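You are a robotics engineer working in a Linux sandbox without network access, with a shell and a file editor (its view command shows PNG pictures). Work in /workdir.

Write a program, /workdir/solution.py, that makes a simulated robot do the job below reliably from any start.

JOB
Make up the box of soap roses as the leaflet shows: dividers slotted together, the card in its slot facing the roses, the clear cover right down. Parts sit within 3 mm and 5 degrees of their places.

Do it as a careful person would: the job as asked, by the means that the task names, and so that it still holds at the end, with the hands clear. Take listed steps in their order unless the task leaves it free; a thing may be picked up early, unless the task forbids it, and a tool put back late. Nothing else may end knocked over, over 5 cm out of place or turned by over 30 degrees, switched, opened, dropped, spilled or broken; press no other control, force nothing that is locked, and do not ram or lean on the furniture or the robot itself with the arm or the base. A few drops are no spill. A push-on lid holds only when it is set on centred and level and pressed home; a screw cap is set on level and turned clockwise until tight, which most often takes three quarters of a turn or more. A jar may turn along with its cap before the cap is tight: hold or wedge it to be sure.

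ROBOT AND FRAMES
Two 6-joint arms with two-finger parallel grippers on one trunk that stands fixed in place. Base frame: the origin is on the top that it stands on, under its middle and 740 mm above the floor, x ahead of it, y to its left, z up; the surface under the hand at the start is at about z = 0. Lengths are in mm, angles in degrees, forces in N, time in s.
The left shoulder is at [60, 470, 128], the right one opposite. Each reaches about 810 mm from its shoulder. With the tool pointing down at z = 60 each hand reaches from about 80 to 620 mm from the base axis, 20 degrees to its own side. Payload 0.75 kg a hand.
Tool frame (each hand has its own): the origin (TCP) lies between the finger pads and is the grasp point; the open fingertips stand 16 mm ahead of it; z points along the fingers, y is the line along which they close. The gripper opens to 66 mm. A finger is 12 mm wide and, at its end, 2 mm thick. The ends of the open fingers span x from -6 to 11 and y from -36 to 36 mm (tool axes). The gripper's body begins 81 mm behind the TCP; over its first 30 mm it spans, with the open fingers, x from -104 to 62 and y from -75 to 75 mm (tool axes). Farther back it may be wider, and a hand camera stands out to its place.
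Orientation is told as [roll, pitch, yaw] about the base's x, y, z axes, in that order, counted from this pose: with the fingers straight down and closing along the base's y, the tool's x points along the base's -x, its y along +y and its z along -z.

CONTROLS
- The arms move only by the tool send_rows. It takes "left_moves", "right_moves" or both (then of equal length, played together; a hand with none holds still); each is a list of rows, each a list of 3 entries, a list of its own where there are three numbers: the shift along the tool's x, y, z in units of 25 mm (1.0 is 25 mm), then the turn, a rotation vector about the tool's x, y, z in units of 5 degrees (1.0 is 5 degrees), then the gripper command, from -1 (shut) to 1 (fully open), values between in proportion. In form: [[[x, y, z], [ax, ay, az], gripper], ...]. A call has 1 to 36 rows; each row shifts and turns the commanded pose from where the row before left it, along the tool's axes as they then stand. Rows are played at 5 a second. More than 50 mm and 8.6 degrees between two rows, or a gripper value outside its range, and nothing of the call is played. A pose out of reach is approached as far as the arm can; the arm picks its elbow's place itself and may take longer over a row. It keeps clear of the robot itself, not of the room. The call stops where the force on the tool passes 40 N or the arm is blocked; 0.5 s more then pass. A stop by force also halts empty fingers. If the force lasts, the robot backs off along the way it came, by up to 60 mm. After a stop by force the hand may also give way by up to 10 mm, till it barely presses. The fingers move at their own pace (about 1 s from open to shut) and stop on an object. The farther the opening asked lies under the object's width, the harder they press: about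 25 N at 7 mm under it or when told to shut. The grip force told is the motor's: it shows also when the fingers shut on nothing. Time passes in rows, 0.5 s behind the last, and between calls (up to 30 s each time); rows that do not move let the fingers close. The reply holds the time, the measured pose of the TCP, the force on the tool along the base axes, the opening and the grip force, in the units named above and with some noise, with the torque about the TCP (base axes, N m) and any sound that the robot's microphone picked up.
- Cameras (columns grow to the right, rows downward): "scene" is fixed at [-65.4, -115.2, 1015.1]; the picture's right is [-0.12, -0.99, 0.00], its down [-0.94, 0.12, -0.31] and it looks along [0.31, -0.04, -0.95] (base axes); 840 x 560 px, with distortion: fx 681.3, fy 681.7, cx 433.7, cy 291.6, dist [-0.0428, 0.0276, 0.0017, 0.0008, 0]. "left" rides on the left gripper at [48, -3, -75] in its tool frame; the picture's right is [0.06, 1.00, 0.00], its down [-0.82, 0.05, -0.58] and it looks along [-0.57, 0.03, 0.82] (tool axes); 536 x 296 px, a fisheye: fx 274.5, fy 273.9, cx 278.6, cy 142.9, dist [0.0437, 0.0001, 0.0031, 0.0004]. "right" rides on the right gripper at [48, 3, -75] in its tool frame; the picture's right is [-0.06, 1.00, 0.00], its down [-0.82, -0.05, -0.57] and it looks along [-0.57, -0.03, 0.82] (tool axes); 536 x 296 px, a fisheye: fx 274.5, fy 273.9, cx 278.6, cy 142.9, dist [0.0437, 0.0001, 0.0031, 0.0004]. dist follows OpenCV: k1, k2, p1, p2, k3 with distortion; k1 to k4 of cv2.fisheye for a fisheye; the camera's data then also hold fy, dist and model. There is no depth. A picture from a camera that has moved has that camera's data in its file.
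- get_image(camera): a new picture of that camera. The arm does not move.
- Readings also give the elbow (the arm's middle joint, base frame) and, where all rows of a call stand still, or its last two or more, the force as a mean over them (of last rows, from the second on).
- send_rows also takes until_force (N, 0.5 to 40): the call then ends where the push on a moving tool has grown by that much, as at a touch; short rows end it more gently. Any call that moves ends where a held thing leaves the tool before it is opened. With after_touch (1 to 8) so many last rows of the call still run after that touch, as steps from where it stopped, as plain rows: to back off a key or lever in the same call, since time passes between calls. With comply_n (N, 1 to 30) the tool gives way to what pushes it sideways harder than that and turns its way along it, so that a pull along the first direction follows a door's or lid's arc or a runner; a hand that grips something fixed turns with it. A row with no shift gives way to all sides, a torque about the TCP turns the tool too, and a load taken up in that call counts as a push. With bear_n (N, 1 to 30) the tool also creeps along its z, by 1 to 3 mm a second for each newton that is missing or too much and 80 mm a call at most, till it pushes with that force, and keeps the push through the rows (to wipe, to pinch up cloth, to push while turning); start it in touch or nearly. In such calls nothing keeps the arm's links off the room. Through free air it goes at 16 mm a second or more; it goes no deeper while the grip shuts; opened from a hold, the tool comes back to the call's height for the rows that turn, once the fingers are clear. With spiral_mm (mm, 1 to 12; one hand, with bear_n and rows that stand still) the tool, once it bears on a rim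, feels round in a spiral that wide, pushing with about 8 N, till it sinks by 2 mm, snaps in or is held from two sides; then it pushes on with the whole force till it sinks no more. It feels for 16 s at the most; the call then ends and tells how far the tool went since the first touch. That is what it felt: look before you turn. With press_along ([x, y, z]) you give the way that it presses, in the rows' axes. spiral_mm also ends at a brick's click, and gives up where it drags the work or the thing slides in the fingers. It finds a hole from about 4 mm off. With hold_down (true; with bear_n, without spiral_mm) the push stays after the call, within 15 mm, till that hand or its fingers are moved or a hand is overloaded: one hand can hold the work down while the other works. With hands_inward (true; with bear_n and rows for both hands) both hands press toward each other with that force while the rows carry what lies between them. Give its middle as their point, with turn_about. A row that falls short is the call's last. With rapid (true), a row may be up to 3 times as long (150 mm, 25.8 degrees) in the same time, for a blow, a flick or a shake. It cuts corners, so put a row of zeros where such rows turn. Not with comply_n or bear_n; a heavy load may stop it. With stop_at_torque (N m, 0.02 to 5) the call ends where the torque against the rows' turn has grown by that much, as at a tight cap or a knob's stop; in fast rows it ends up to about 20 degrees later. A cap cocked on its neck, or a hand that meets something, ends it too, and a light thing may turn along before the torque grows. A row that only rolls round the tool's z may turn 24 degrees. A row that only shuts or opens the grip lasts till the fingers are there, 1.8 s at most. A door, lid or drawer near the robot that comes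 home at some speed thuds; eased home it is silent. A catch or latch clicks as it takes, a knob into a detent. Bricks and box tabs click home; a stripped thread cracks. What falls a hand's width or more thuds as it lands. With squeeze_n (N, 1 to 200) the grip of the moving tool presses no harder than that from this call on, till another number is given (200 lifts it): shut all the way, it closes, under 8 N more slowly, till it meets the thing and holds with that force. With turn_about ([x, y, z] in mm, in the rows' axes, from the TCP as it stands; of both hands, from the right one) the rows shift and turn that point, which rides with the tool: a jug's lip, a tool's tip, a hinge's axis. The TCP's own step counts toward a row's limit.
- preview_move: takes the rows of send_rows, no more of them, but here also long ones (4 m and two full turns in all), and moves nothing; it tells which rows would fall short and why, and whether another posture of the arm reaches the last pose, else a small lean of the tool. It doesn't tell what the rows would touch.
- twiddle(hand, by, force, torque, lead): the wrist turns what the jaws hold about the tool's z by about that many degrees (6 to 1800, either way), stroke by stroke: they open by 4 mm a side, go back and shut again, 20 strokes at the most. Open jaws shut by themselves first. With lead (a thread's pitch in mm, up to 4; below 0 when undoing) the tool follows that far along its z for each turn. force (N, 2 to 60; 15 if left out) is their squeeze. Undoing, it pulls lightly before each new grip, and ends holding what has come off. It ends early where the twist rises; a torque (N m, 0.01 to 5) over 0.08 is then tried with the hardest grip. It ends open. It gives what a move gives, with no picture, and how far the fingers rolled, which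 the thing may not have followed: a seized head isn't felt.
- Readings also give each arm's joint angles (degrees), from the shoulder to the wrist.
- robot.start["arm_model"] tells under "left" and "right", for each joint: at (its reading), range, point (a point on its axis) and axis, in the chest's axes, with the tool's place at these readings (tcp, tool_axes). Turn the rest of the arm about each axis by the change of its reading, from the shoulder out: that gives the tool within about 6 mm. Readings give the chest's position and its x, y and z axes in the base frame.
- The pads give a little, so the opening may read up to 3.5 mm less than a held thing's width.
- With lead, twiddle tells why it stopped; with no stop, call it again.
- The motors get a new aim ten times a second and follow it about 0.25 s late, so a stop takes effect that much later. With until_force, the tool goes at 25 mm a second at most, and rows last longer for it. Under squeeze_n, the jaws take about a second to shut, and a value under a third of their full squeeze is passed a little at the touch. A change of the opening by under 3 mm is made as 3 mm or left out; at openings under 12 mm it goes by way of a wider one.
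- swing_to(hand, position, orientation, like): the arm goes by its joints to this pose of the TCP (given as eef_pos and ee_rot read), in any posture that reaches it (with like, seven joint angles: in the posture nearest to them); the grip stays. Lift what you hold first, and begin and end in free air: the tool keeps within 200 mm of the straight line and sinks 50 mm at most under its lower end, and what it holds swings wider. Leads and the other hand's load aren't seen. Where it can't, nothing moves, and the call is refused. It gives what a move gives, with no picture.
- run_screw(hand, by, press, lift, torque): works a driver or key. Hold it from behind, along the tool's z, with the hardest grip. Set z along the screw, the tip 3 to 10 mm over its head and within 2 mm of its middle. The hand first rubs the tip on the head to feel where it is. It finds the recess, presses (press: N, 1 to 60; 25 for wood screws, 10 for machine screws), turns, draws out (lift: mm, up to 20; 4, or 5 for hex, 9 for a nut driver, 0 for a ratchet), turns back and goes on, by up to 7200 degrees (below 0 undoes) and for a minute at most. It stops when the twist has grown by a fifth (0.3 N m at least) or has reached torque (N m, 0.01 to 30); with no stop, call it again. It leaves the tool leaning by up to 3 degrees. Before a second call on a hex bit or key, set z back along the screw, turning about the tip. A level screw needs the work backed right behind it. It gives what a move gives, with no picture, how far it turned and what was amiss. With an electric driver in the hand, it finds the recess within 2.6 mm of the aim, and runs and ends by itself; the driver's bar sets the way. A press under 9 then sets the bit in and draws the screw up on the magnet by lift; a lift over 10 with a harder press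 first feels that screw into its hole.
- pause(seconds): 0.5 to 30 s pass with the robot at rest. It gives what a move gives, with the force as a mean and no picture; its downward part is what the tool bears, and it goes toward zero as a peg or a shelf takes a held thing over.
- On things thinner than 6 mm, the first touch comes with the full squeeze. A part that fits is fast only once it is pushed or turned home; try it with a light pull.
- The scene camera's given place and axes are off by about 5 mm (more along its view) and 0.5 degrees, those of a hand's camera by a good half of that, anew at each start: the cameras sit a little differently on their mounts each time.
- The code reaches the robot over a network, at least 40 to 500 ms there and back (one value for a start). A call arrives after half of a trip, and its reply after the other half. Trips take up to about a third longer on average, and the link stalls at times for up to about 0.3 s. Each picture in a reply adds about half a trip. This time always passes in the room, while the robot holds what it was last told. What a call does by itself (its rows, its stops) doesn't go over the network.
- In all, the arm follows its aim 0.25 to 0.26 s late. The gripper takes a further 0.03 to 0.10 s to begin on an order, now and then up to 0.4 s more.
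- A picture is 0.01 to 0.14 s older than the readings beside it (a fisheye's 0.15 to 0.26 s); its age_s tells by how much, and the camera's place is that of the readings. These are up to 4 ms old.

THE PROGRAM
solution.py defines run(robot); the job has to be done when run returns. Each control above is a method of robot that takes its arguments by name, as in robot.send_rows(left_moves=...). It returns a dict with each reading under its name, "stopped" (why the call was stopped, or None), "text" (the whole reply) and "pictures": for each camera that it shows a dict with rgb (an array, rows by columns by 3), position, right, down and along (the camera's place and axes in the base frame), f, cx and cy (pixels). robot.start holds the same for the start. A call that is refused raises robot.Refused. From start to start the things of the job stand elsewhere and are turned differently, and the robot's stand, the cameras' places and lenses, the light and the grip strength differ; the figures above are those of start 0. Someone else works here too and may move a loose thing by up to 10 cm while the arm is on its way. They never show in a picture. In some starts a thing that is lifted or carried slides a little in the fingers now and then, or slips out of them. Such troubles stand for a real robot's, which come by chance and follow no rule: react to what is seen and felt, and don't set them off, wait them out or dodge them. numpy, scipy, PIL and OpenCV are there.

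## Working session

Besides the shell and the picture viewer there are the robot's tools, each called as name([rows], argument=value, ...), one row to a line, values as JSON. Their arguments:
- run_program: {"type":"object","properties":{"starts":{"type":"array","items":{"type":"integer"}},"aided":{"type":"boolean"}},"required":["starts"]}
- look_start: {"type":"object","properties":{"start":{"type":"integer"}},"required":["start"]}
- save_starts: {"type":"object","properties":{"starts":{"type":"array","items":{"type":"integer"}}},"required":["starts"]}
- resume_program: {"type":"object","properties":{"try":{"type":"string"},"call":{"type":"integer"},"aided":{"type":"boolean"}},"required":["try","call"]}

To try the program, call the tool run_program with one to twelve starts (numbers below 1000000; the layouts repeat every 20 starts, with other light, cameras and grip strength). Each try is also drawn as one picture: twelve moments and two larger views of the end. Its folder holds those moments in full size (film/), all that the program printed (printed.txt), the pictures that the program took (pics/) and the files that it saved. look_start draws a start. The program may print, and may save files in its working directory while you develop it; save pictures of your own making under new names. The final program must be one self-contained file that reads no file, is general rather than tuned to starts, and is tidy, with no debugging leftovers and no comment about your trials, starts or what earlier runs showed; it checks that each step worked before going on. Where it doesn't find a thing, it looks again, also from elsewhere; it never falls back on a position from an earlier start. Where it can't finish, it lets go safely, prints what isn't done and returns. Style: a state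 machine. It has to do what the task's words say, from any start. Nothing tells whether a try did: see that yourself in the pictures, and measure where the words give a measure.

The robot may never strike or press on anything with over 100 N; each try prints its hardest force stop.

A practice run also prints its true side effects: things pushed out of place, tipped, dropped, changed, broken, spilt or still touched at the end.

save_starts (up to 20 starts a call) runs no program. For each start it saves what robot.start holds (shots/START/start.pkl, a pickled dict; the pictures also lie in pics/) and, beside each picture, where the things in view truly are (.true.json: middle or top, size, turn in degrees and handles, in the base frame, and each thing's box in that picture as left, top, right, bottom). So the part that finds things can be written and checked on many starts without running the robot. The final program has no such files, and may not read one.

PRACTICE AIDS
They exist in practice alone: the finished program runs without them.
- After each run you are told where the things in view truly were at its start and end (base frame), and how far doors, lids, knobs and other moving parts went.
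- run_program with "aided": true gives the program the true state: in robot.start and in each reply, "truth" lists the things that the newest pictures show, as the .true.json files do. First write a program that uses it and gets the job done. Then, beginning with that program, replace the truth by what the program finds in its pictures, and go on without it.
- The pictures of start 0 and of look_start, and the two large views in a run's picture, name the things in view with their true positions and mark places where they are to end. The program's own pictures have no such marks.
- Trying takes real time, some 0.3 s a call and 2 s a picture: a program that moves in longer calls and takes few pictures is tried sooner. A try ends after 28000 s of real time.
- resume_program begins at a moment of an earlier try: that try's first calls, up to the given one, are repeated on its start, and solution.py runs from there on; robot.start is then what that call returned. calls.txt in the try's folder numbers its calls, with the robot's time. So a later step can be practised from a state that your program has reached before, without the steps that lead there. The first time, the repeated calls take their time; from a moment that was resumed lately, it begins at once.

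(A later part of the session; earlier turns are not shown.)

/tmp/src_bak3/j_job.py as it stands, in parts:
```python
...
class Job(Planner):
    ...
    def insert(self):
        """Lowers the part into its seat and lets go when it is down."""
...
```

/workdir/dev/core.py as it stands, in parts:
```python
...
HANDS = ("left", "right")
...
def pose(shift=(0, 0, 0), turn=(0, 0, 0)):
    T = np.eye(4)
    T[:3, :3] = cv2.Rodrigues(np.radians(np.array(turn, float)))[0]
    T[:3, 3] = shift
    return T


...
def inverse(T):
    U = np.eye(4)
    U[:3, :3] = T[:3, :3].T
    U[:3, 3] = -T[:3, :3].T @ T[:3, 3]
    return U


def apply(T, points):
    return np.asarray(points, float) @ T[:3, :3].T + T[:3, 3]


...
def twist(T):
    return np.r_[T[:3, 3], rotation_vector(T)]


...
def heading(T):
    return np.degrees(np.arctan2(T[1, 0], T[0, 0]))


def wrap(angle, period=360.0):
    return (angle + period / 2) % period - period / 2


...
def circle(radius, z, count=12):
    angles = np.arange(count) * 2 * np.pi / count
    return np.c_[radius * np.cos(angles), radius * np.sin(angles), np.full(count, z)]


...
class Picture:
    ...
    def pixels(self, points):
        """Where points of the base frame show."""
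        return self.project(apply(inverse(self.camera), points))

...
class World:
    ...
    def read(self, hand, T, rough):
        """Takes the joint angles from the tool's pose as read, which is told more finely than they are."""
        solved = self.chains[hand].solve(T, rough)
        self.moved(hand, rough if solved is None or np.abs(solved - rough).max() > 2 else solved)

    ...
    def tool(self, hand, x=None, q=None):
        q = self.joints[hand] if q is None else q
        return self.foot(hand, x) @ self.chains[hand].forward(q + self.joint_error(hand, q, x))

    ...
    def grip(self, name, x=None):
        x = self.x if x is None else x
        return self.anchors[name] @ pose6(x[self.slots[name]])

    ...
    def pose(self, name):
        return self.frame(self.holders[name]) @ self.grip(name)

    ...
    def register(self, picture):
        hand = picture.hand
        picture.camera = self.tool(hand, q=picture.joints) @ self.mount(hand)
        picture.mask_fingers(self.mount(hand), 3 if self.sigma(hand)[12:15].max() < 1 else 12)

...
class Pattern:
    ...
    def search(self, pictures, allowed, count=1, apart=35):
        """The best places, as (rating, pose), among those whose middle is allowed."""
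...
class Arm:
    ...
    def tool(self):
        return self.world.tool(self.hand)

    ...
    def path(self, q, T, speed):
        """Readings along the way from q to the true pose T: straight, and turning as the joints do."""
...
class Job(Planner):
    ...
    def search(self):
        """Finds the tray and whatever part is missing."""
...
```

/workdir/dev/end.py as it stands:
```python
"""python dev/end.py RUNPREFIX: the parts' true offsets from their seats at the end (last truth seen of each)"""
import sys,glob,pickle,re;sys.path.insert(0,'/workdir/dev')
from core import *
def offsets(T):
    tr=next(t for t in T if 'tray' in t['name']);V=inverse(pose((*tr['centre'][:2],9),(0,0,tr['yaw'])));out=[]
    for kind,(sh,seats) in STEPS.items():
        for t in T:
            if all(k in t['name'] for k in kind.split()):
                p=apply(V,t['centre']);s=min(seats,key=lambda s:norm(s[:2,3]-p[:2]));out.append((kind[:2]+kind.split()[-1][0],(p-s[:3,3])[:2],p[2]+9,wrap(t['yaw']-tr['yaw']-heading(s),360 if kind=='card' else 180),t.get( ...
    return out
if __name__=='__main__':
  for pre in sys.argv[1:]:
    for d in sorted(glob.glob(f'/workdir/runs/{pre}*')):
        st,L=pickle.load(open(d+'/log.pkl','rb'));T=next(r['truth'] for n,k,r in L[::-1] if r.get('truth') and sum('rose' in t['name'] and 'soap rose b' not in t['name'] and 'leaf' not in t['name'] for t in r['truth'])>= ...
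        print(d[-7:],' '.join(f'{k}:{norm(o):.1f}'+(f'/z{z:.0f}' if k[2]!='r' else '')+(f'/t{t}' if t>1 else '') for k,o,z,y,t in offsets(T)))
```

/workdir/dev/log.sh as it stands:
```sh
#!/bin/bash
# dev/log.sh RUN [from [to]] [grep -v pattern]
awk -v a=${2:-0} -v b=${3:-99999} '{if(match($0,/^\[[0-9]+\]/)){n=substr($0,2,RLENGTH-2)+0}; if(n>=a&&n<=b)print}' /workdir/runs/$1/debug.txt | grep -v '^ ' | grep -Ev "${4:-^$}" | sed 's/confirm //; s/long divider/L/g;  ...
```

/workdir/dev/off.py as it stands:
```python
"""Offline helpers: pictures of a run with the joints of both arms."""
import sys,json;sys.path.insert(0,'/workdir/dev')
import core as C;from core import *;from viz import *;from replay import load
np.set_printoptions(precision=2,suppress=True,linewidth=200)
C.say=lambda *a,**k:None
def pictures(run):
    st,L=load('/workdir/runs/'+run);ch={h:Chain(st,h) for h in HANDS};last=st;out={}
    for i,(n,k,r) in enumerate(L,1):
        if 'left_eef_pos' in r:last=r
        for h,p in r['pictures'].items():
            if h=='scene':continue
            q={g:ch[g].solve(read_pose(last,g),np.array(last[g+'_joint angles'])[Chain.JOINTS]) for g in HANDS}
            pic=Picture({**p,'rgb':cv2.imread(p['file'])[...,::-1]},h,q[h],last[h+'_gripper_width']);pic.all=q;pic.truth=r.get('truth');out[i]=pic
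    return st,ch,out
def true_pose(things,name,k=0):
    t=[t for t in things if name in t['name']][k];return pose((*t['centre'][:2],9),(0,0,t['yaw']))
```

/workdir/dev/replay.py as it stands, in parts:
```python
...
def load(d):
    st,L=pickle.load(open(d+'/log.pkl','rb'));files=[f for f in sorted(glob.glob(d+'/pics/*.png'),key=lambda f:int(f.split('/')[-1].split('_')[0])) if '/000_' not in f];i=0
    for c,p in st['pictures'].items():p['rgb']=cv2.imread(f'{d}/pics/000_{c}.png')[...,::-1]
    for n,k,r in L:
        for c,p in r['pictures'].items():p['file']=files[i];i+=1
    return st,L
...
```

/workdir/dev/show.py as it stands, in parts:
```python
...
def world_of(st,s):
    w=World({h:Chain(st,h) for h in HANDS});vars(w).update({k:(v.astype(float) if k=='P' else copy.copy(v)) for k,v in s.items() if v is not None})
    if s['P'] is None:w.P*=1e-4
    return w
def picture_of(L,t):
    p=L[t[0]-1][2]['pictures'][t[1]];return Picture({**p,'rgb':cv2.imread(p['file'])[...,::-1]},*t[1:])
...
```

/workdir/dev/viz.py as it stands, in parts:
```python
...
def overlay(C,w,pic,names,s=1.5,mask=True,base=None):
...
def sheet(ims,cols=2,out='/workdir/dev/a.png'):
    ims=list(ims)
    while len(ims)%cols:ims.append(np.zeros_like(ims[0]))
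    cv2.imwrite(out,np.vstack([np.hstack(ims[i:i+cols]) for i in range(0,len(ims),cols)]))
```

View /workdir/dev/a.png

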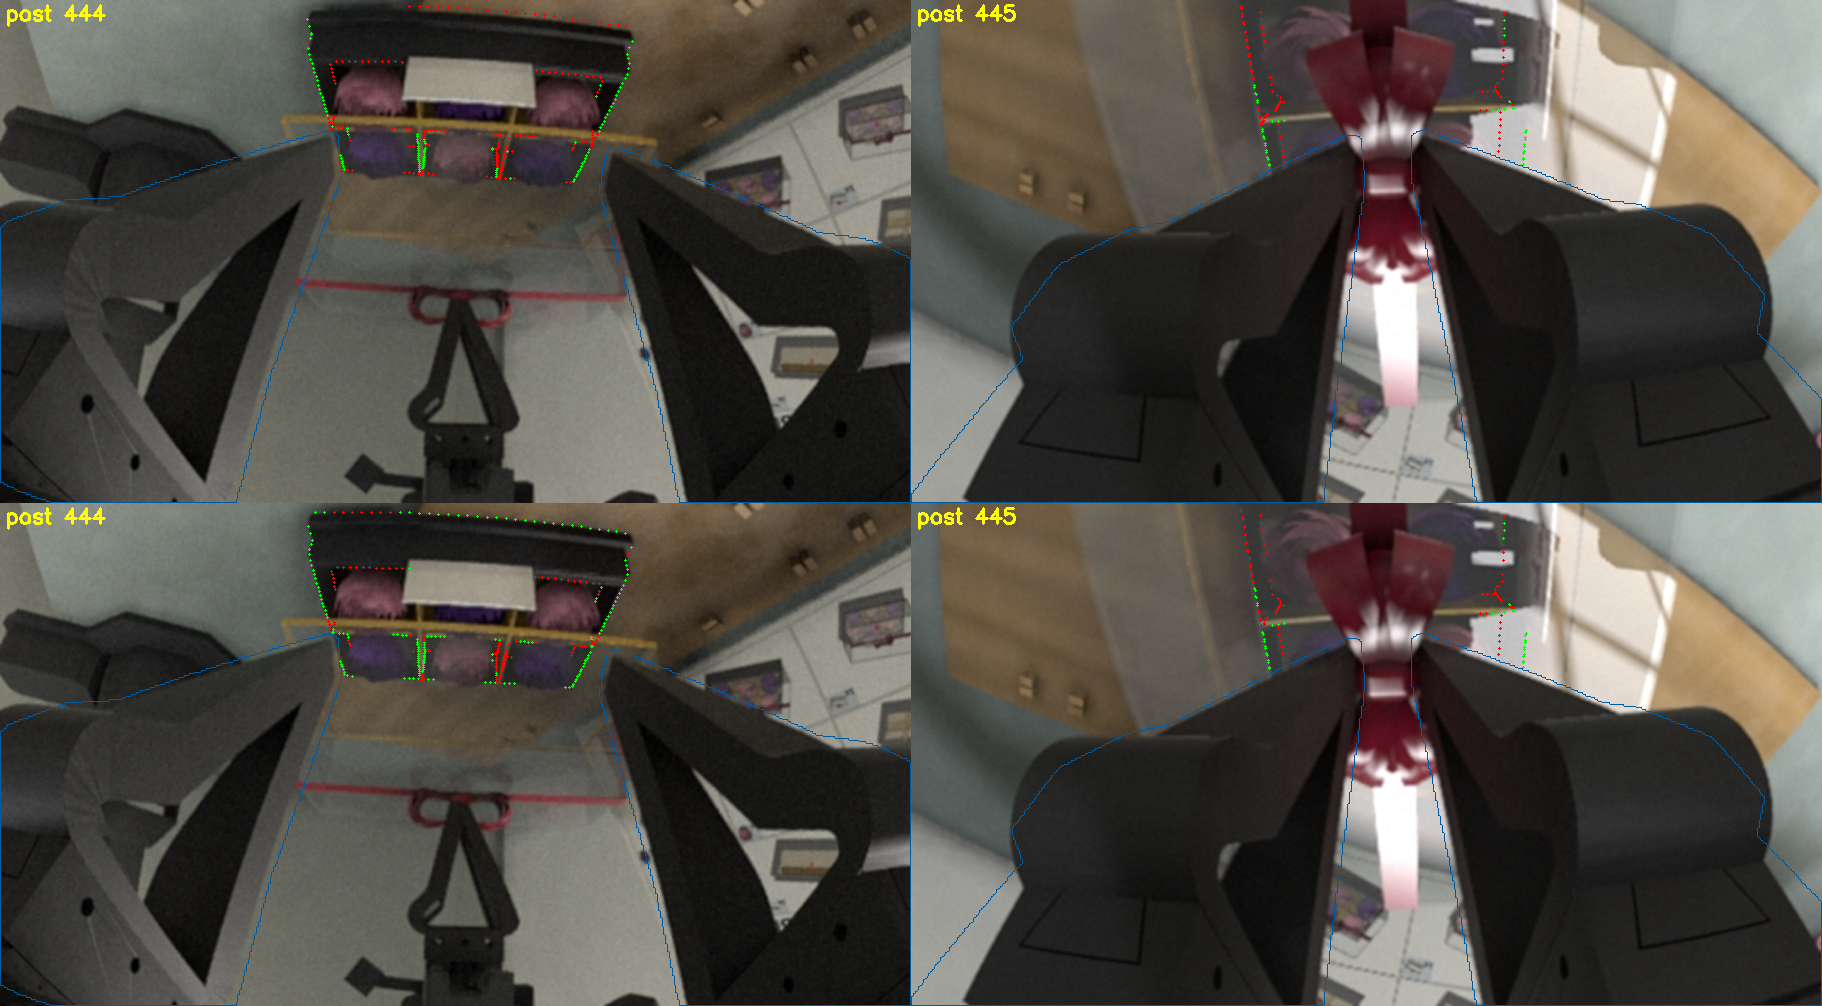

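```bash
cd /workdir && export OMP_NUM_THREADS=1 OPENBLAS_NUM_THREADS=1; cat > dev/t29.py <<'EOF'
import sys;sys.path.insert(0,'/workdir/dev')
from show import *
import pickle
run=sys.argv[1];lo,hi=int(sys.argv[2]),int(sys.argv[3])
d='/workdir/runs/'+run;st,L=load(d);ims=[]
for kind,c,s,tags,name,sl in pickle.load(open(d+'/snaps.pkl','rb')):
    if lo<=c<=hi and name=='tray' and kind=='post':
        w=world_of(st,s);T=[t for t in L[c-1][2].get('truth') or [] if t['name']=='gift tray']
        print(c,tags[0][:2],twist(w.pose('tray'))[[0,1,5]],T and (T[0]['centre'][:2],T[0]['yaw']),[(apply(w.grip(n),(0,0,28))[:2].round(1).tolist(),round(wrap(heading(w.grip(n)),90),1)) for n in sorted(w.fixtures)])
EOF
python dev/t29.py 020_start54 380 520; python dev/end.py 020_start54; dev/log.sh 020_start54 0 425 "^\[[0-9]+\] down" | grep -E "misfit|tray (None|False)|!!"
```

```text
383 (383, 'right') [ 280.54 -202.92   27.34] ([282.0, -202.0], 27.0) [([-0.0, -3.1], np.float64(0.1)), ([-31.5, -3.4], np.float64(-0.2)), ([31.4, -3.0], np.float64(-0.1))]
403 (403, 'right') [ 280.42 -202.88   27.42] ([282.0, -202.0], 27.0) [([-0.0, -3.1], np.float64(0.1)), ([-31.5, -3.4], np.float64(-0.2)), ([31.3, -3.0], np.float64(-0.1))]
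406 (406, 'right') [ 280.26 -203.01   27.37] ([282.0, -202.0], 27.0) [([-0.0, -3.1], np.float64(0.1)), ([-31.5, -3.4], np.float64(-0.2)), ([31.4, -3.0], np.float64(-0.1))]
421 (421, 'right') [ 280.78 -201.41   27.24] ([282.0, -200.0], 27.0) [([-0.0, -3.1], np.float64(0.1)), ([-31.5, -3.4], np.float64(-0.2)), ([31.3, -3.0], np.float64(-0.1))]
423 (423, 'right') [ 281.28 -202.02   27.26] ([282.0, -200.0], 27.0) [([-0.0, -3.1], np.float64(0.1)), ([-31.5, -3.4], np.float64(-0.2)), ([31.4, -3.0], np.float64(-0.1))]
425 (425, 'right') [ 281.54 -202.01   27.22] ([282.0, -200.0], 27.0) [([-0.0, -3.1], np.float64(0.1)), ([-31.6, -3.4], np.float64(-0.2)), ([31.4, -3.0], np.float64(-0.1))]
445 (444, 'left') [ 281.03 -201.03   27.3 ] ([282.0, -200.0], 27.0) [([-0.0, -3.1], np.float64(0.1)), ([-31.6, -3.4], np.float64(-0.2)), ([31.4, -3.0], np.float64(-0.1))]
445 (445, 'right') [ 281.1  -200.85   27.29] ([282.0, -200.0], 27.0) [([-0.0, -3.1], np.float64(0.1)), ([-31.6, -3.4], np.float64(-0.2)), ([31.4, -3.0], np.float64(-0.1))]
445 (444, 'left') [ 281.48 -201.63   27.05] ([282.0, -200.0], 27.0) [([-0.0, -3.1], np.float64(0.1)), ([-31.6, -3.4], np.float64(-0.2)), ([31.4, -3.0], np.float64(-0.1))]
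445 (445, 'right') [ 281.8  -201.34   27.11] ([282.0, -200.0], 27.0) [([-0.0, -3.1], np.float64(0.1)), ([-31.6, -3.4], np.float64(-0.2)), ([31.4, -3.0], np.float64(-0.1))]
450 (449, 'left') [ 281.95 -201.63   27.22] ([282.0, -200.0], 27.0) [([-0.0, -3.1], np.float64(0.1)), ([-31.6, -3.4], np.float64(-0.2)), ([31.4, -3.0], np.float64(-0.1))]
450 (450, 'right') [ 281.89 -201.49   27.23] ([282.0, -200.0], 27.0) [([-0.0, -3.1], np.float64(0.1)), ([-31.6, -3.4], np.float64(-0.2)), ([31.4, -3.0], np.float64(-0.1))]
463 (462, 'left') [ 281.7  -201.66   27.38] ([282.0, -200.0], 27.0) [([-0.0, -3.1], np.float64(0.1)), ([-31.6, -3.4], np.float64(-0.2)), ([31.4, -3.0], np.float64(-0.1))]
463 (463, 'right') [ 281.82 -201.61   27.41] ([282.0, -200.0], 27.0) [([-0.0, -3.1], np.float64(0.1)), ([-31.6, -3.4], np.float64(-0.2)), ([31.4, -3.0], np.float64(-0.1))]
467 (466, 'left') [ 281.74 -201.91   27.56] ([282.0, -200.0], 27.0) [([-0.0, -3.1], np.float64(0.1)), ([-31.6, -3.4], np.float64(-0.2)), ([31.4, -3.0], np.float64(-0.1))]
467 (467, 'right') [ 281.71 -201.81   27.56] ([282.0, -200.0], 27.0) [([-0.0, -3.1], np.float64(0.1)), ([-31.6, -3.4], np.float64(-0.2)), ([31.4, -3.0], np.float64(-0.1))]
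477 (476, 'left') [ 281.64 -201.92   27.59] ([283.0, -200.0], 27.0) [([-0.0, -3.1], np.float64(0.1)), ([-31.6, -3.4], np.float64(-0.2)), ([31.4, -3.0], np.float64(-0.1))]
477 (477, 'right') [ 281.73 -201.89   27.56] ([283.0, -200.0], 27.0) [([-0.0, -3.1], np.float64(0.1)), ([-31.6, -3.4], np.float64(-0.2)), ([31.4, -3.0], np.float64(-0.1))]
481 (480, 'left') [ 281.81 -201.98   27.67] ([283.0, -200.0], 27.0) [([-0.0, -3.1], np.float64(0.1)), ([-31.6, -3.4], np.float64(-0.2)), ([31.4, -3.0], np.float64(-0.1))]
481 (481, 'right') [ 281.82 -201.88   27.62] ([283.0, -200.0], 27.0) [([-0.0, -3.1], np.float64(0.1)), ([-31.6, -3.4], np.float64(-0.2)), ([31.4, -3.0], np.float64(-0.1))]
491 (490, 'left') [ 281.8  -201.98   27.62] ([283.0, -200.0], 27.0) [([-0.0, -3.1], np.float64(0.1)), ([-31.6, -3.4], np.float64(-0.2)), ([31.4, -3.0], np.float64(-0.1))]
491 (491, 'right') [ 281.81 -201.93   27.62] ([283.0, -200.0], 27.0) [([-0.0, -3.1], np.float64(0.1)), ([-31.6, -3.4], np.float64(-0.2)), ([31.4, -3.0], np.float64(-0.1))]
496 (495, 'left') [ 281.69 -201.88   27.62] ([283.0, -200.0], 27.0) [([-0.0, -3.1], np.float64(0.1)), ([-31.6, -3.4], np.float64(-0.2)), ([31.4, -3.0], np.float64(-0.1))]
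496 (496, 'right') [ 281.83 -201.79   27.6 ] ([283.0, -200.0], 27.0) [([-0.0, -3.1], np.float64(0.1)), ([-31.6, -3.4], np.float64(-0.2)), ([31.4, -3.0], np.float64(-0.1))]
505 (505, 'left') [ 281.96 -200.42   27.85] ([283.0, -198.0], 28.0) [([-0.0, -3.1], np.float64(0.1)), ([-31.6, -3.4], np.float64(-0.2)), ([31.4, -3.0], np.float64(-0.1))]
511 (510, 'left') [ 281.82 -200.28   27.82] ([283.0, -198.0], 28.0) [([-0.0, -3.1], np.float64(0.1)), ([-31.6, -3.4], np.float64(-0.2)), ([31.4, -3.1], np.float64(-0.1))]
511 (511, 'right') [ 282.04 -200.14   27.9 ] ([283.0, -198.0], 28.0) [([-0.0, -3.1], np.float64(0.1)), ([-31.6, -3.4], np.float64(-0.2)), ([31.4, -3.1], np.float64(-0.1))]
514 (513, 'left') [ 281.98 -200.21   27.78] ([283.0, -198.0], 28.0) [([-0.0, -3.1], np.float64(0.1)), ([-31.6, -3.4], np.float64(-0.2)), ([31.4, -3.1], np.float64(-0.1))]
514 (514, 'right') [ 282.06 -200.     27.8 ] ([283.0, -198.0], 28.0) [([-0.0, -3.1], np.float64(0.1)), ([-31.6, -3.4], np.float64(-0.2)), ([31.4, -3.1], np.float64(-0.1))]
519 (519, 'left') [ 281.38 -197.89   28.1 ] ([287.0, -192.0], 28.0) [([-0.0, -3.1], np.float64(0.1)), ([-31.6, -3.4], np.float64(-0.2)), ([31.4, -3.1], np.float64(-0.1))]
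519 (519, 'left') [ 283.49 -197.05   28.17] ([287.0, -192.0], 28.0) [([0.0, -3.1], np.float64(0.1)), ([-31.6, -3.4], np.float64(-0.2)), ([31.4, -3.1], np.float64(-0.1))]
start54 lod:0.8/z33 shd:0.6/z33 shd:0.9/z33 cac:1.8/z48/t4 pir:1.0 pir:2.4 pir:1.5 pur:0.9 pur:1.7 pur:1.7 coc:280.1/z51/t4
[61] misfit L 0.85
[99] misfit S1 1.43
[137] misfit S2 0.8
[179] misfit card 0.75
[209] misfit P3 0.34
[257] misfit P2 0.34
[304] misfit P1 1.1
[336] misfit V2 1.01
[383] misfit V3 1.38
[421] misfit V1 1.43
[425] misfit P1 1.36
[425] misfit P2 0.09
[425] misfit P3 0.12
[425] misfit V1 1.5
[425] misfit V2 1.03
[425] misfit V3 1.64
```

```bash
cd /workdir && export OMP_NUM_THREADS=1 OPENBLAS_NUM_THREADS=1; cat dev/viz.py; cat > dev/t30.py <<'EOF'
import sys;sys.path.insert(0,'/workdir/dev')
from show import *
import pickle
run,call=sys.argv[1],int(sys.argv[2])
d='/workdir/runs/'+run;st,L=load(d);ims=[]
S=[s for s in pickle.load(open(d+'/snaps.pkl','rb')) if s[1]==call]
for kind,c,s,tags,name,sl in S[-2:]:
    w=world_of(st,s);p=picture_of(L,tags[0]);w.register(p);print(name,tags[0][:2],p.joints,twist(inverse(w.tool('right'))@w.pose('cover')))
    im=overlay(C,w,p,['cover'],3.2)
    T=w.pose('cover')
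    for z in (0,3):
        pts=np.vstack([np.linspace(a,b,60) for a,b in zip([(-100,-72,z),(100,-72,z),(100,72,z),(-100,72,z)],[(100,-72,z),(100,72,z),(-100,72,z),(-100,-72,z)])])
        for u in p.pixels(apply(T,pts)):cv2.circle(im,tuple(int(v) for v in (u+.5)*3.2-.5),1,(255,255,0),-1)
    ims.append(im[:800,400:1350])
sheet(ims,2)
EOF
python dev/t30.py 020_start54 445
```

```text
import numpy as np,cv2
def overlay(C,w,pic,names,s=1.5,mask=True,base=None):
    im=base if base is not None else cv2.resize(np.ascontiguousarray(pic.rgb[...,::-1]).astype(np.uint8),None,fx=s,fy=s,interpolation=cv2.INTER_CUBIC)
    w.joints[pic.hand]=pic.joints
    poses=w.in_camera(pic.hand,[None]+list(w.anchors),w.x)
    if mask:
        cs,_=cv2.findContours(cv2.resize((~pic.free).astype(np.uint8),None,fx=s,fy=s,interpolation=cv2.INTER_NEAREST),cv2.RETR_LIST,cv2.CHAIN_APPROX_NONE);cv2.drawContours(im,cs,-1,(160,90,0),1)
    for n in list(names)+sorted(getattr(w,'fixtures',()) if 'tray' in names else ()):
        P,N=w.outline(pic,n,poses)[:2]
        if not len(P):continue
        uv=pic.project(C.apply(poses[n],P));col=C.SHAPES[n].colour if n else 'dark'
        o,g=pic.find_edges(col,uv,N,np.full(len(P),2.5))
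        for p,ok in zip(uv,(abs(o)<1)&(g>C.LEAST_STEP[col])):
            cv2.circle(im,tuple(((p+.5)*s-.5).round().astype(int)),1,(0,255,0) if ok else (0,0,255),-1)
    return im
def sheet(ims,cols=2,out='/workdir/dev/a.png'):
    ims=list(ims)
    while len(ims)%cols:ims.append(np.zeros_like(ims[0]))
    cv2.imwrite(out,np.vstack([np.hstack(ims[i:i+cols]) for i in range(0,len(ims),cols)]))
cover (444, 'left') [ 79.2   15.42  81.61 -13.74  53.31  20.61] [ -0.08   0.46  91.03   0.35 179.26   5.17]
cover (445, 'right') [49.57 -0.49 98.47  1.77 82.8  22.96] [  -1.37   -0.83   91.67    3.66 -179.66   -5.42]
```

View /workdir/dev/a.png

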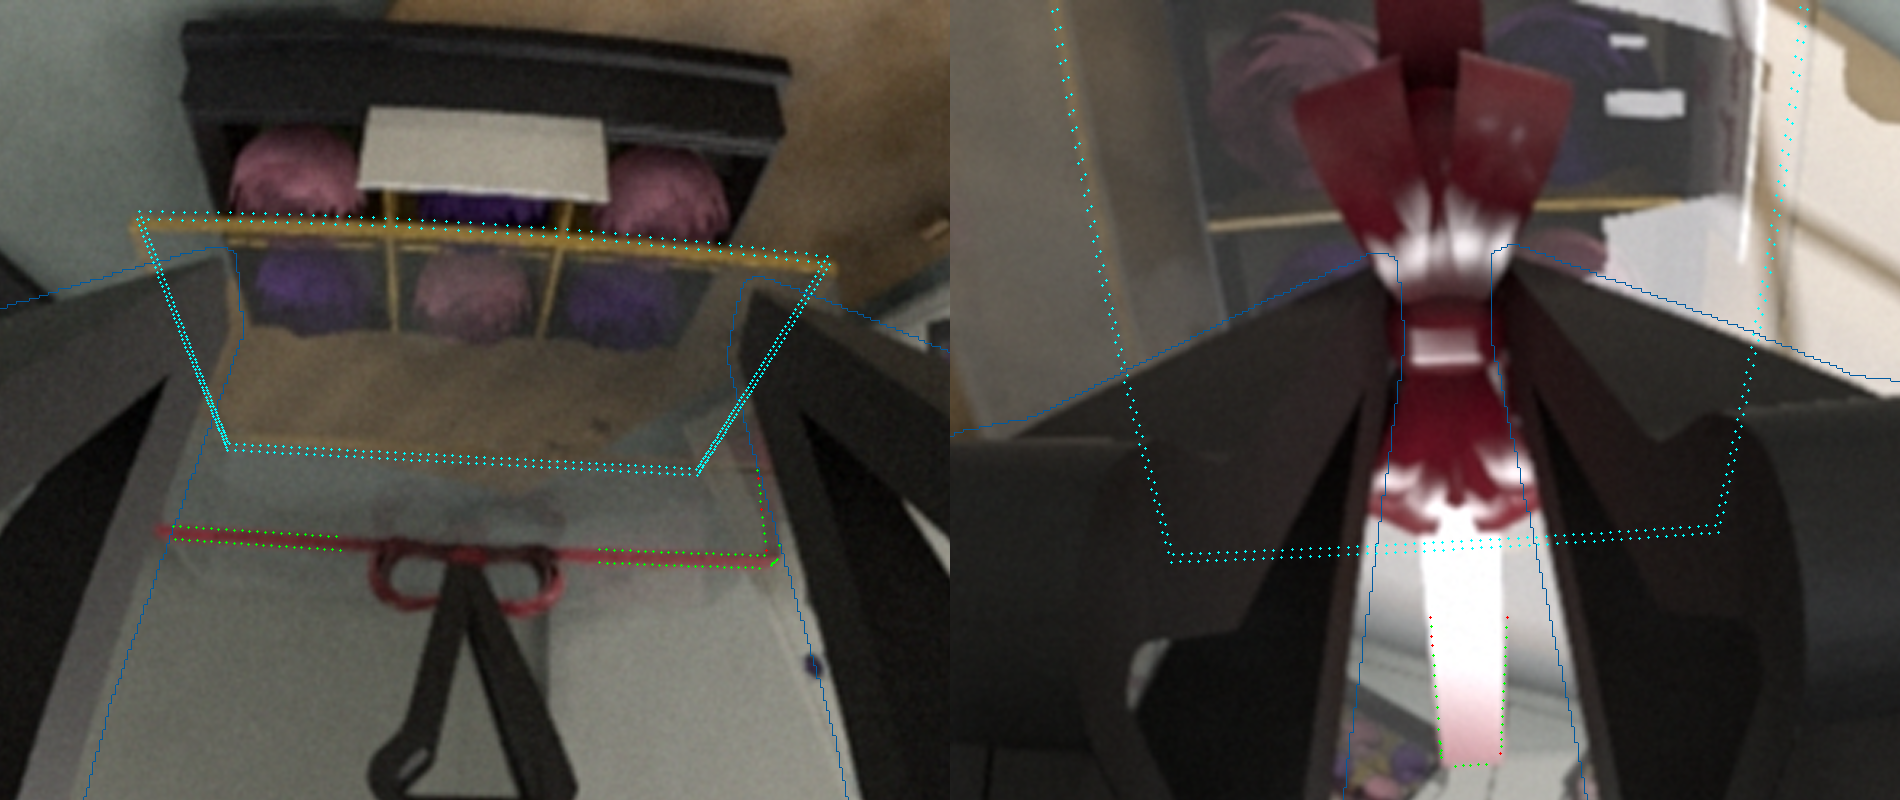

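```bash
cd /workdir && export OMP_NUM_THREADS=1 OPENBLAS_NUM_THREADS=1; cat > dev/t31.py <<'EOF'
import sys;sys.path.insert(0,'/workdir/dev')
from show import *
import pickle
ims=[]
for run,which in (('020_start20',0),('020_start23',0),('020_start25',-2),('020_start27',-2)):
    d='/workdir/runs/'+run;st,L=load(d)
    S=[s for s in pickle.load(open(d+'/snaps.pkl','rb')) if s[4]=='cover' and s[0]=='post']
    kind,c,s,tags,name,sl=S[which]
    w=world_of(st,s);p=picture_of(L,tags[0]);w.register(p);print(run,c,tags[0][:2])
    sc=4;im=overlay(C,w,p,[],sc,mask=False)
    T=w.pose('cover')
    for z in (0,3):
        pts=np.vstack([np.linspace(a,b,8) for a,b in zip([(-100,-72,z),(100,-72,z),(100,72,z),(-100,72,z)],[(100,-72,z),(100,72,z),(-100,72,z),(-100,-72,z)])])
        for u in p.pixels(apply(T,pts)):cv2.circle(im,tuple(int(v) for v in (u+.5)*sc-.5),1,(255,255,0),-1)
    u=p.pixels(apply(T,(0,0,15)))*sc
    ims.append(cv2.getRectSubPix(im,(960,640),tuple(u)))
sheet(ims,2)
EOF
python dev/t31.py
```

```text
020_start20 481 (481, 'right')
020_start23 428 (428, 'right')
020_start25 432 (431, 'left')
020_start27 599 (598, 'left')
```

View /workdir/dev/a.png

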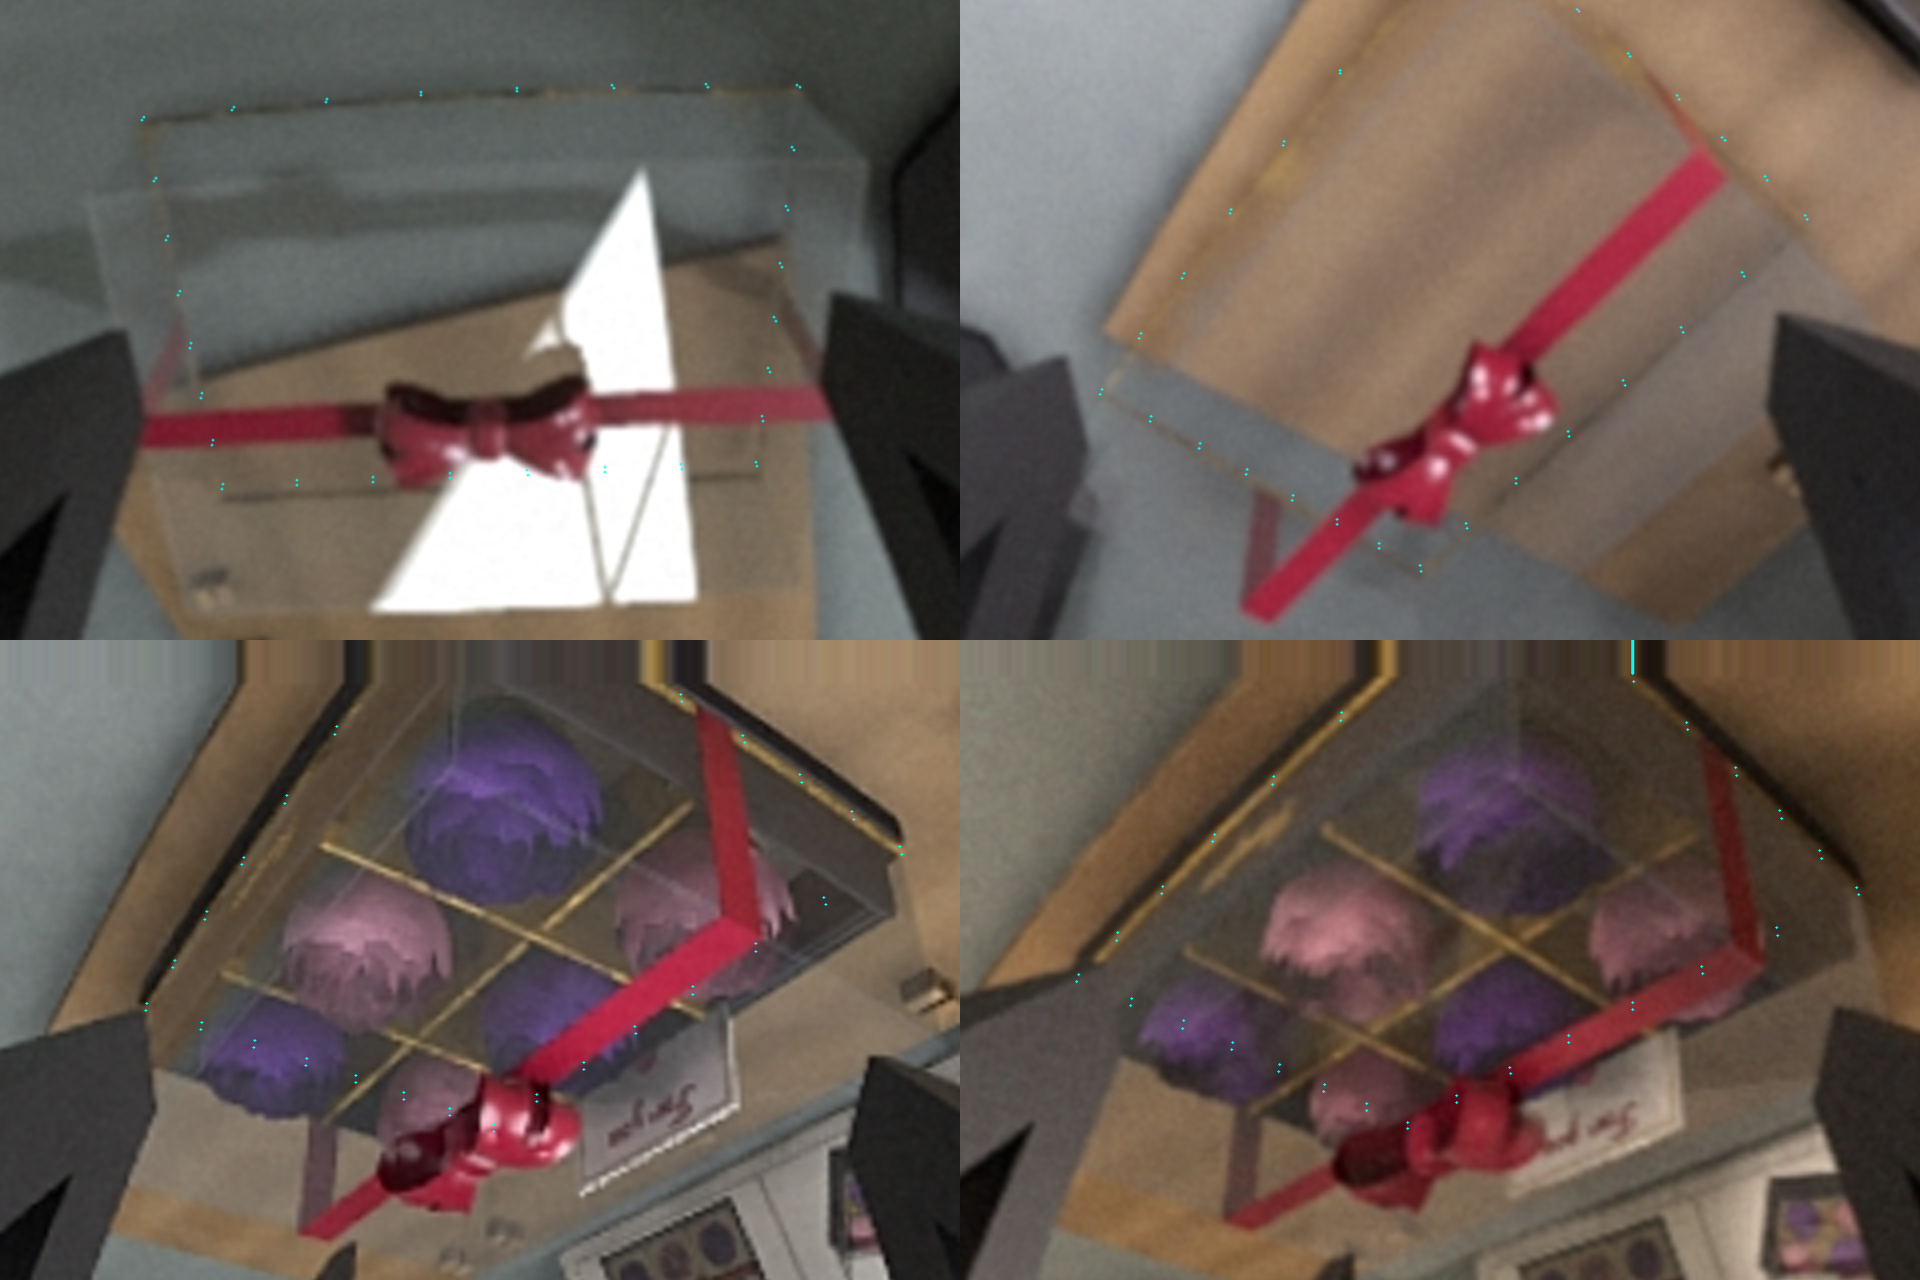

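```bash
cd /workdir && export OMP_NUM_THREADS=1 OPENBLAS_NUM_THREADS=1; cat > dev/t32.py <<'EOF'
import sys;sys.path.insert(0,'/workdir/dev')
from show import *
import pickle,glob,os,re
for d in sorted(glob.glob('/workdir/runs/01[89]_*')+glob.glob('/workdir/runs/020_*')):
    st,L=load(d);S=[s for s in pickle.load(open(d+'/snaps.pkl','rb')) if s[4]=='cover' and s[0]=='post' and s[2]['holders'].get('cover') in HANDS]
    last={}
    for s in S:last[s[1]]=s
    txt=open(d+'/debug.txt').read();out=[]
    for c,s in list(last.items())[1:4]:
        w=world_of(st,s[2]);g=w.x[w.slots['cover']]
        m=re.search(rf'\[{c}\] sight cover \[(.*?)\] (\S+) r(\S+) p(\S+) true \[(.*?)\] (\S+) (\S+)',txt)
        if m:e=np.array(m[1].split(),float)-np.array(m[5].split(),float);out.append(f'{g[3]:5.1f}{g[4]:5.1f}{g[5]:5.1f} e{e[0]:5.1f}{e[1]:5.1f}{e[2]:5.1f}{float(m[2])-float(m[6]):5.1f} {m[7]}')
    print(f'{os.path.basename(d):12}',' | '.join(out))
EOF
python dev/t32.py
```

```text
018_start1    -1.0  0.5 -0.5 e  1.0 -0.4  0.2 -0.2 t1 |  -1.3  0.6 -0.7 e  1.7 -0.2  0.2 -0.3 t1
018_start11    0.0 -0.6  0.3 e  0.5  0.5  0.2 -0.0 t1 |   0.1 -0.9  0.4 e -0.2  0.2 -0.2  0.8 t1 |   0.1 -0.8  0.4 e  0.5  0.0 -0.2  0.1 t1
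018_start12   -0.4 -0.3 -0.2 e  0.4  0.2  0.6 -0.4 t1 |  -0.3 -0.3 -0.1 e  2.0  0.2  0.6 -1.0 t1 |  -0.3 -0.5 -0.0 e -0.4  0.1 -0.4  0.3 t1
018_start13   -0.1 -1.4  0.2 e -1.0  0.5  0.4 -0.0 t1 |  -0.4 -1.2  0.3 e  0.0 -0.2 -0.3  0.1 t0 |  -0.8 -0.5  0.2 e -0.5  0.4  0.4  0.1 t1
018_start14   -3.0 -0.0 -0.3 e  1.9  2.9  0.2 -0.3 t0
018_start15   -1.5  1.7  0.2 e -0.3  1.3 -0.1 -0.6 t1 |  -1.5  1.7  0.2 e -0.2  0.9 -0.2 -0.2 t3 |  -2.1  1.2  1.2 e  0.2 -1.0  0.8 -0.2 t1
018_start17    0.4 -1.2 -0.3 e -0.1  0.5 -0.7 -0.0 t1 |   0.5 -1.3 -0.3 e -0.6  0.2 -0.2  0.0 t0 |  -0.3 -1.7 -0.2 e  0.2  0.2 -1.0 -0.2 t2
018_start2    -0.7 -0.1 -0.3 e -1.8  0.1  0.4 -0.4 t1 |  -0.7  0.1 -0.1 e -0.9 -0.5 -0.2 -0.1 t0 |  -0.1  0.7 -0.1 e -1.2  0.3 -0.6  0.2 t1
018_start4     0.7 -0.3 -0.5 e -0.4  0.5 -0.3 -0.7 t2 |   0.7 -0.4 -0.6 e  0.4  0.5 -0.5 -0.1 t1 |   0.8 -1.2 -0.3 e  0.1 -0.1 -0.7 -1.1 t1
018_start6    -0.0 -0.1 -0.2 e -0.6 -0.3  0.0 -0.2 t1 |  -0.0 -0.3 -0.2 e -0.3 -0.4  0.1  0.0 t0 |   0.1 -0.2 -0.1 e -1.1 -1.5 -0.1  0.1 t0
018_start7     0.1  0.2 -0.2 e -0.3 -0.3  0.7 -0.4 t1 |   0.1  0.4 -0.2 e  0.4  0.7  0.4 -0.1 t0 |   0.2  0.7 -0.1 e  0.9  1.2  1.2  0.1 t1
018_start9     0.1  0.7 -0.1 e -1.0  0.4  0.3 -0.3 t1 |   0.1  0.6 -0.1 e -0.3  0.7  0.7 -0.2 t1 |   0.1  0.8 -0.1 e -0.9  0.6  0.6 -0.0 t0
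019_start18    0.6  0.2  0.1 e  0.0  0.1 -0.5  0.0 t2 |   1.3 -0.0  0.2 e  0.8  0.5 -1.1  0.2 t0 |   0.6  0.8 -0.0 e  2.3  1.6 -1.3 -0.7 t3
019_start19   -0.6 -0.6 -1.0 e  0.5  1.1  0.1 -0.3 t1 |  -0.8 -0.5 -0.9 e  0.2  0.5 -0.4  0.2 t0 |  -0.9 -0.9 -1.1 e -0.3  0.1 -0.1 -0.3 t1
019_start34   -2.1 -0.7 -1.2 e  0.8  0.5  0.7 -0.7 t2 |  -2.2 -0.5 -1.3 e  1.4  1.1  0.1 -1.3 t2 |  -2.3 -3.6 -0.2 e -0.5  1.0  0.2  0.7 t3
020_start20    0.2  0.4 -0.2 e  0.5  0.2  0.5 -0.9 t2 |   0.2  0.3 -0.1 e  0.1 -0.7 -0.1  0.1 t0 |   0.4  0.5 -0.1 e -0.2 -0.9 -0.4 -0.2 t0
020_start23   -0.0  0.7 -0.1 e  0.5  0.1  0.3  0.0 t2 |  -0.8  0.8 -0.2 e  0.6 -0.3  0.1 -0.4 t1 |  -3.0  0.5  0.1 e -0.6 -1.9  0.4  0.4 t0
020_start25   -0.0 -0.9 -0.0 e  0.4  0.0 -0.5 -0.1 t2 |   0.1 -0.9 -0.0 e  0.3 -0.2 -0.1 -0.1 t1 |   0.1 -0.9  0.0 e  0.0 -1.6 -0.5 -0.1 t0
020_start27   -0.1 -0.5 -0.6 e -0.7  0.4 -0.1 -0.6 t1 |   0.0 -0.7 -0.5 e -0.4  0.6 -0.9  0.0 t1 |  -0.0 -0.5 -0.5 e -0.4 -0.2 -0.4 -0.4 t1
020_start28    0.8  0.2  0.0 e  0.0  0.2  0.5 -0.5 t1 |   0.7  0.1  0.2 e  0.4 -0.0  0.4  0.2 t1 |   0.5 -1.1 -0.5 e -0.2 -1.6 -0.2 -0.5 t1
020_start30   -0.1 -1.0  0.4 e -1.6  1.0  1.0  0.1 t2 |  -0.1 -1.1  0.3 e -1.6  0.0 -0.1 -0.1 t0 |  -0.3 -1.0  0.2 e -1.7  0.9  1.3  0.2 t1
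020_start32   -0.1 -0.5 -0.1 e  0.0  1.5  0.2 -0.1 t1 |  -0.1 -0.5 -0.1 e -1.0  0.9  2.4 -0.2 t0 |  -0.5 -0.1 -0.4 e -1.8  2.7  1.0  0.0 t1
020_start33   -0.6  1.1 -0.3 e -1.0  0.8  0.3 -0.8 t0 |  -0.8  1.2 -0.2 e -0.5  0.5  0.2 -0.3 t0 |  -1.2  1.2 -0.1 e -0.7  0.8  0.3 -0.6 t0
020_start36    1.1  0.1  0.4 e  0.2 -0.3  0.0 -0.1 t1 |   1.2  0.1  0.5 e -0.2 -1.0  0.1  0.3 t1
020_start37   -0.2 -0.2 -0.0 e -0.3  0.3 -0.8  0.3 t2 |   0.0 -0.4  0.1 e  0.5  0.4 -1.1  0.0 t0 |   0.2 -0.2  0.2 e -0.1 -0.1 -1.0 -0.1 t1
020_start41   -1.8  0.6 -1.4 e  1.6  1.7  0.8 -1.3 t2 |  -1.7  0.6 -1.3 e  0.6  0.6  0.7 -0.9 t1
020_start54   -3.5  0.4 -2.3 e  3.0  0.8  1.6 -2.5 t1 |  -4.0  0.6 -2.4 e  3.0  0.3  0.8 -3.0 t3 |  -4.5  2.2 -2.4 e  4.2  1.1  0.5 -3.3 t2
```

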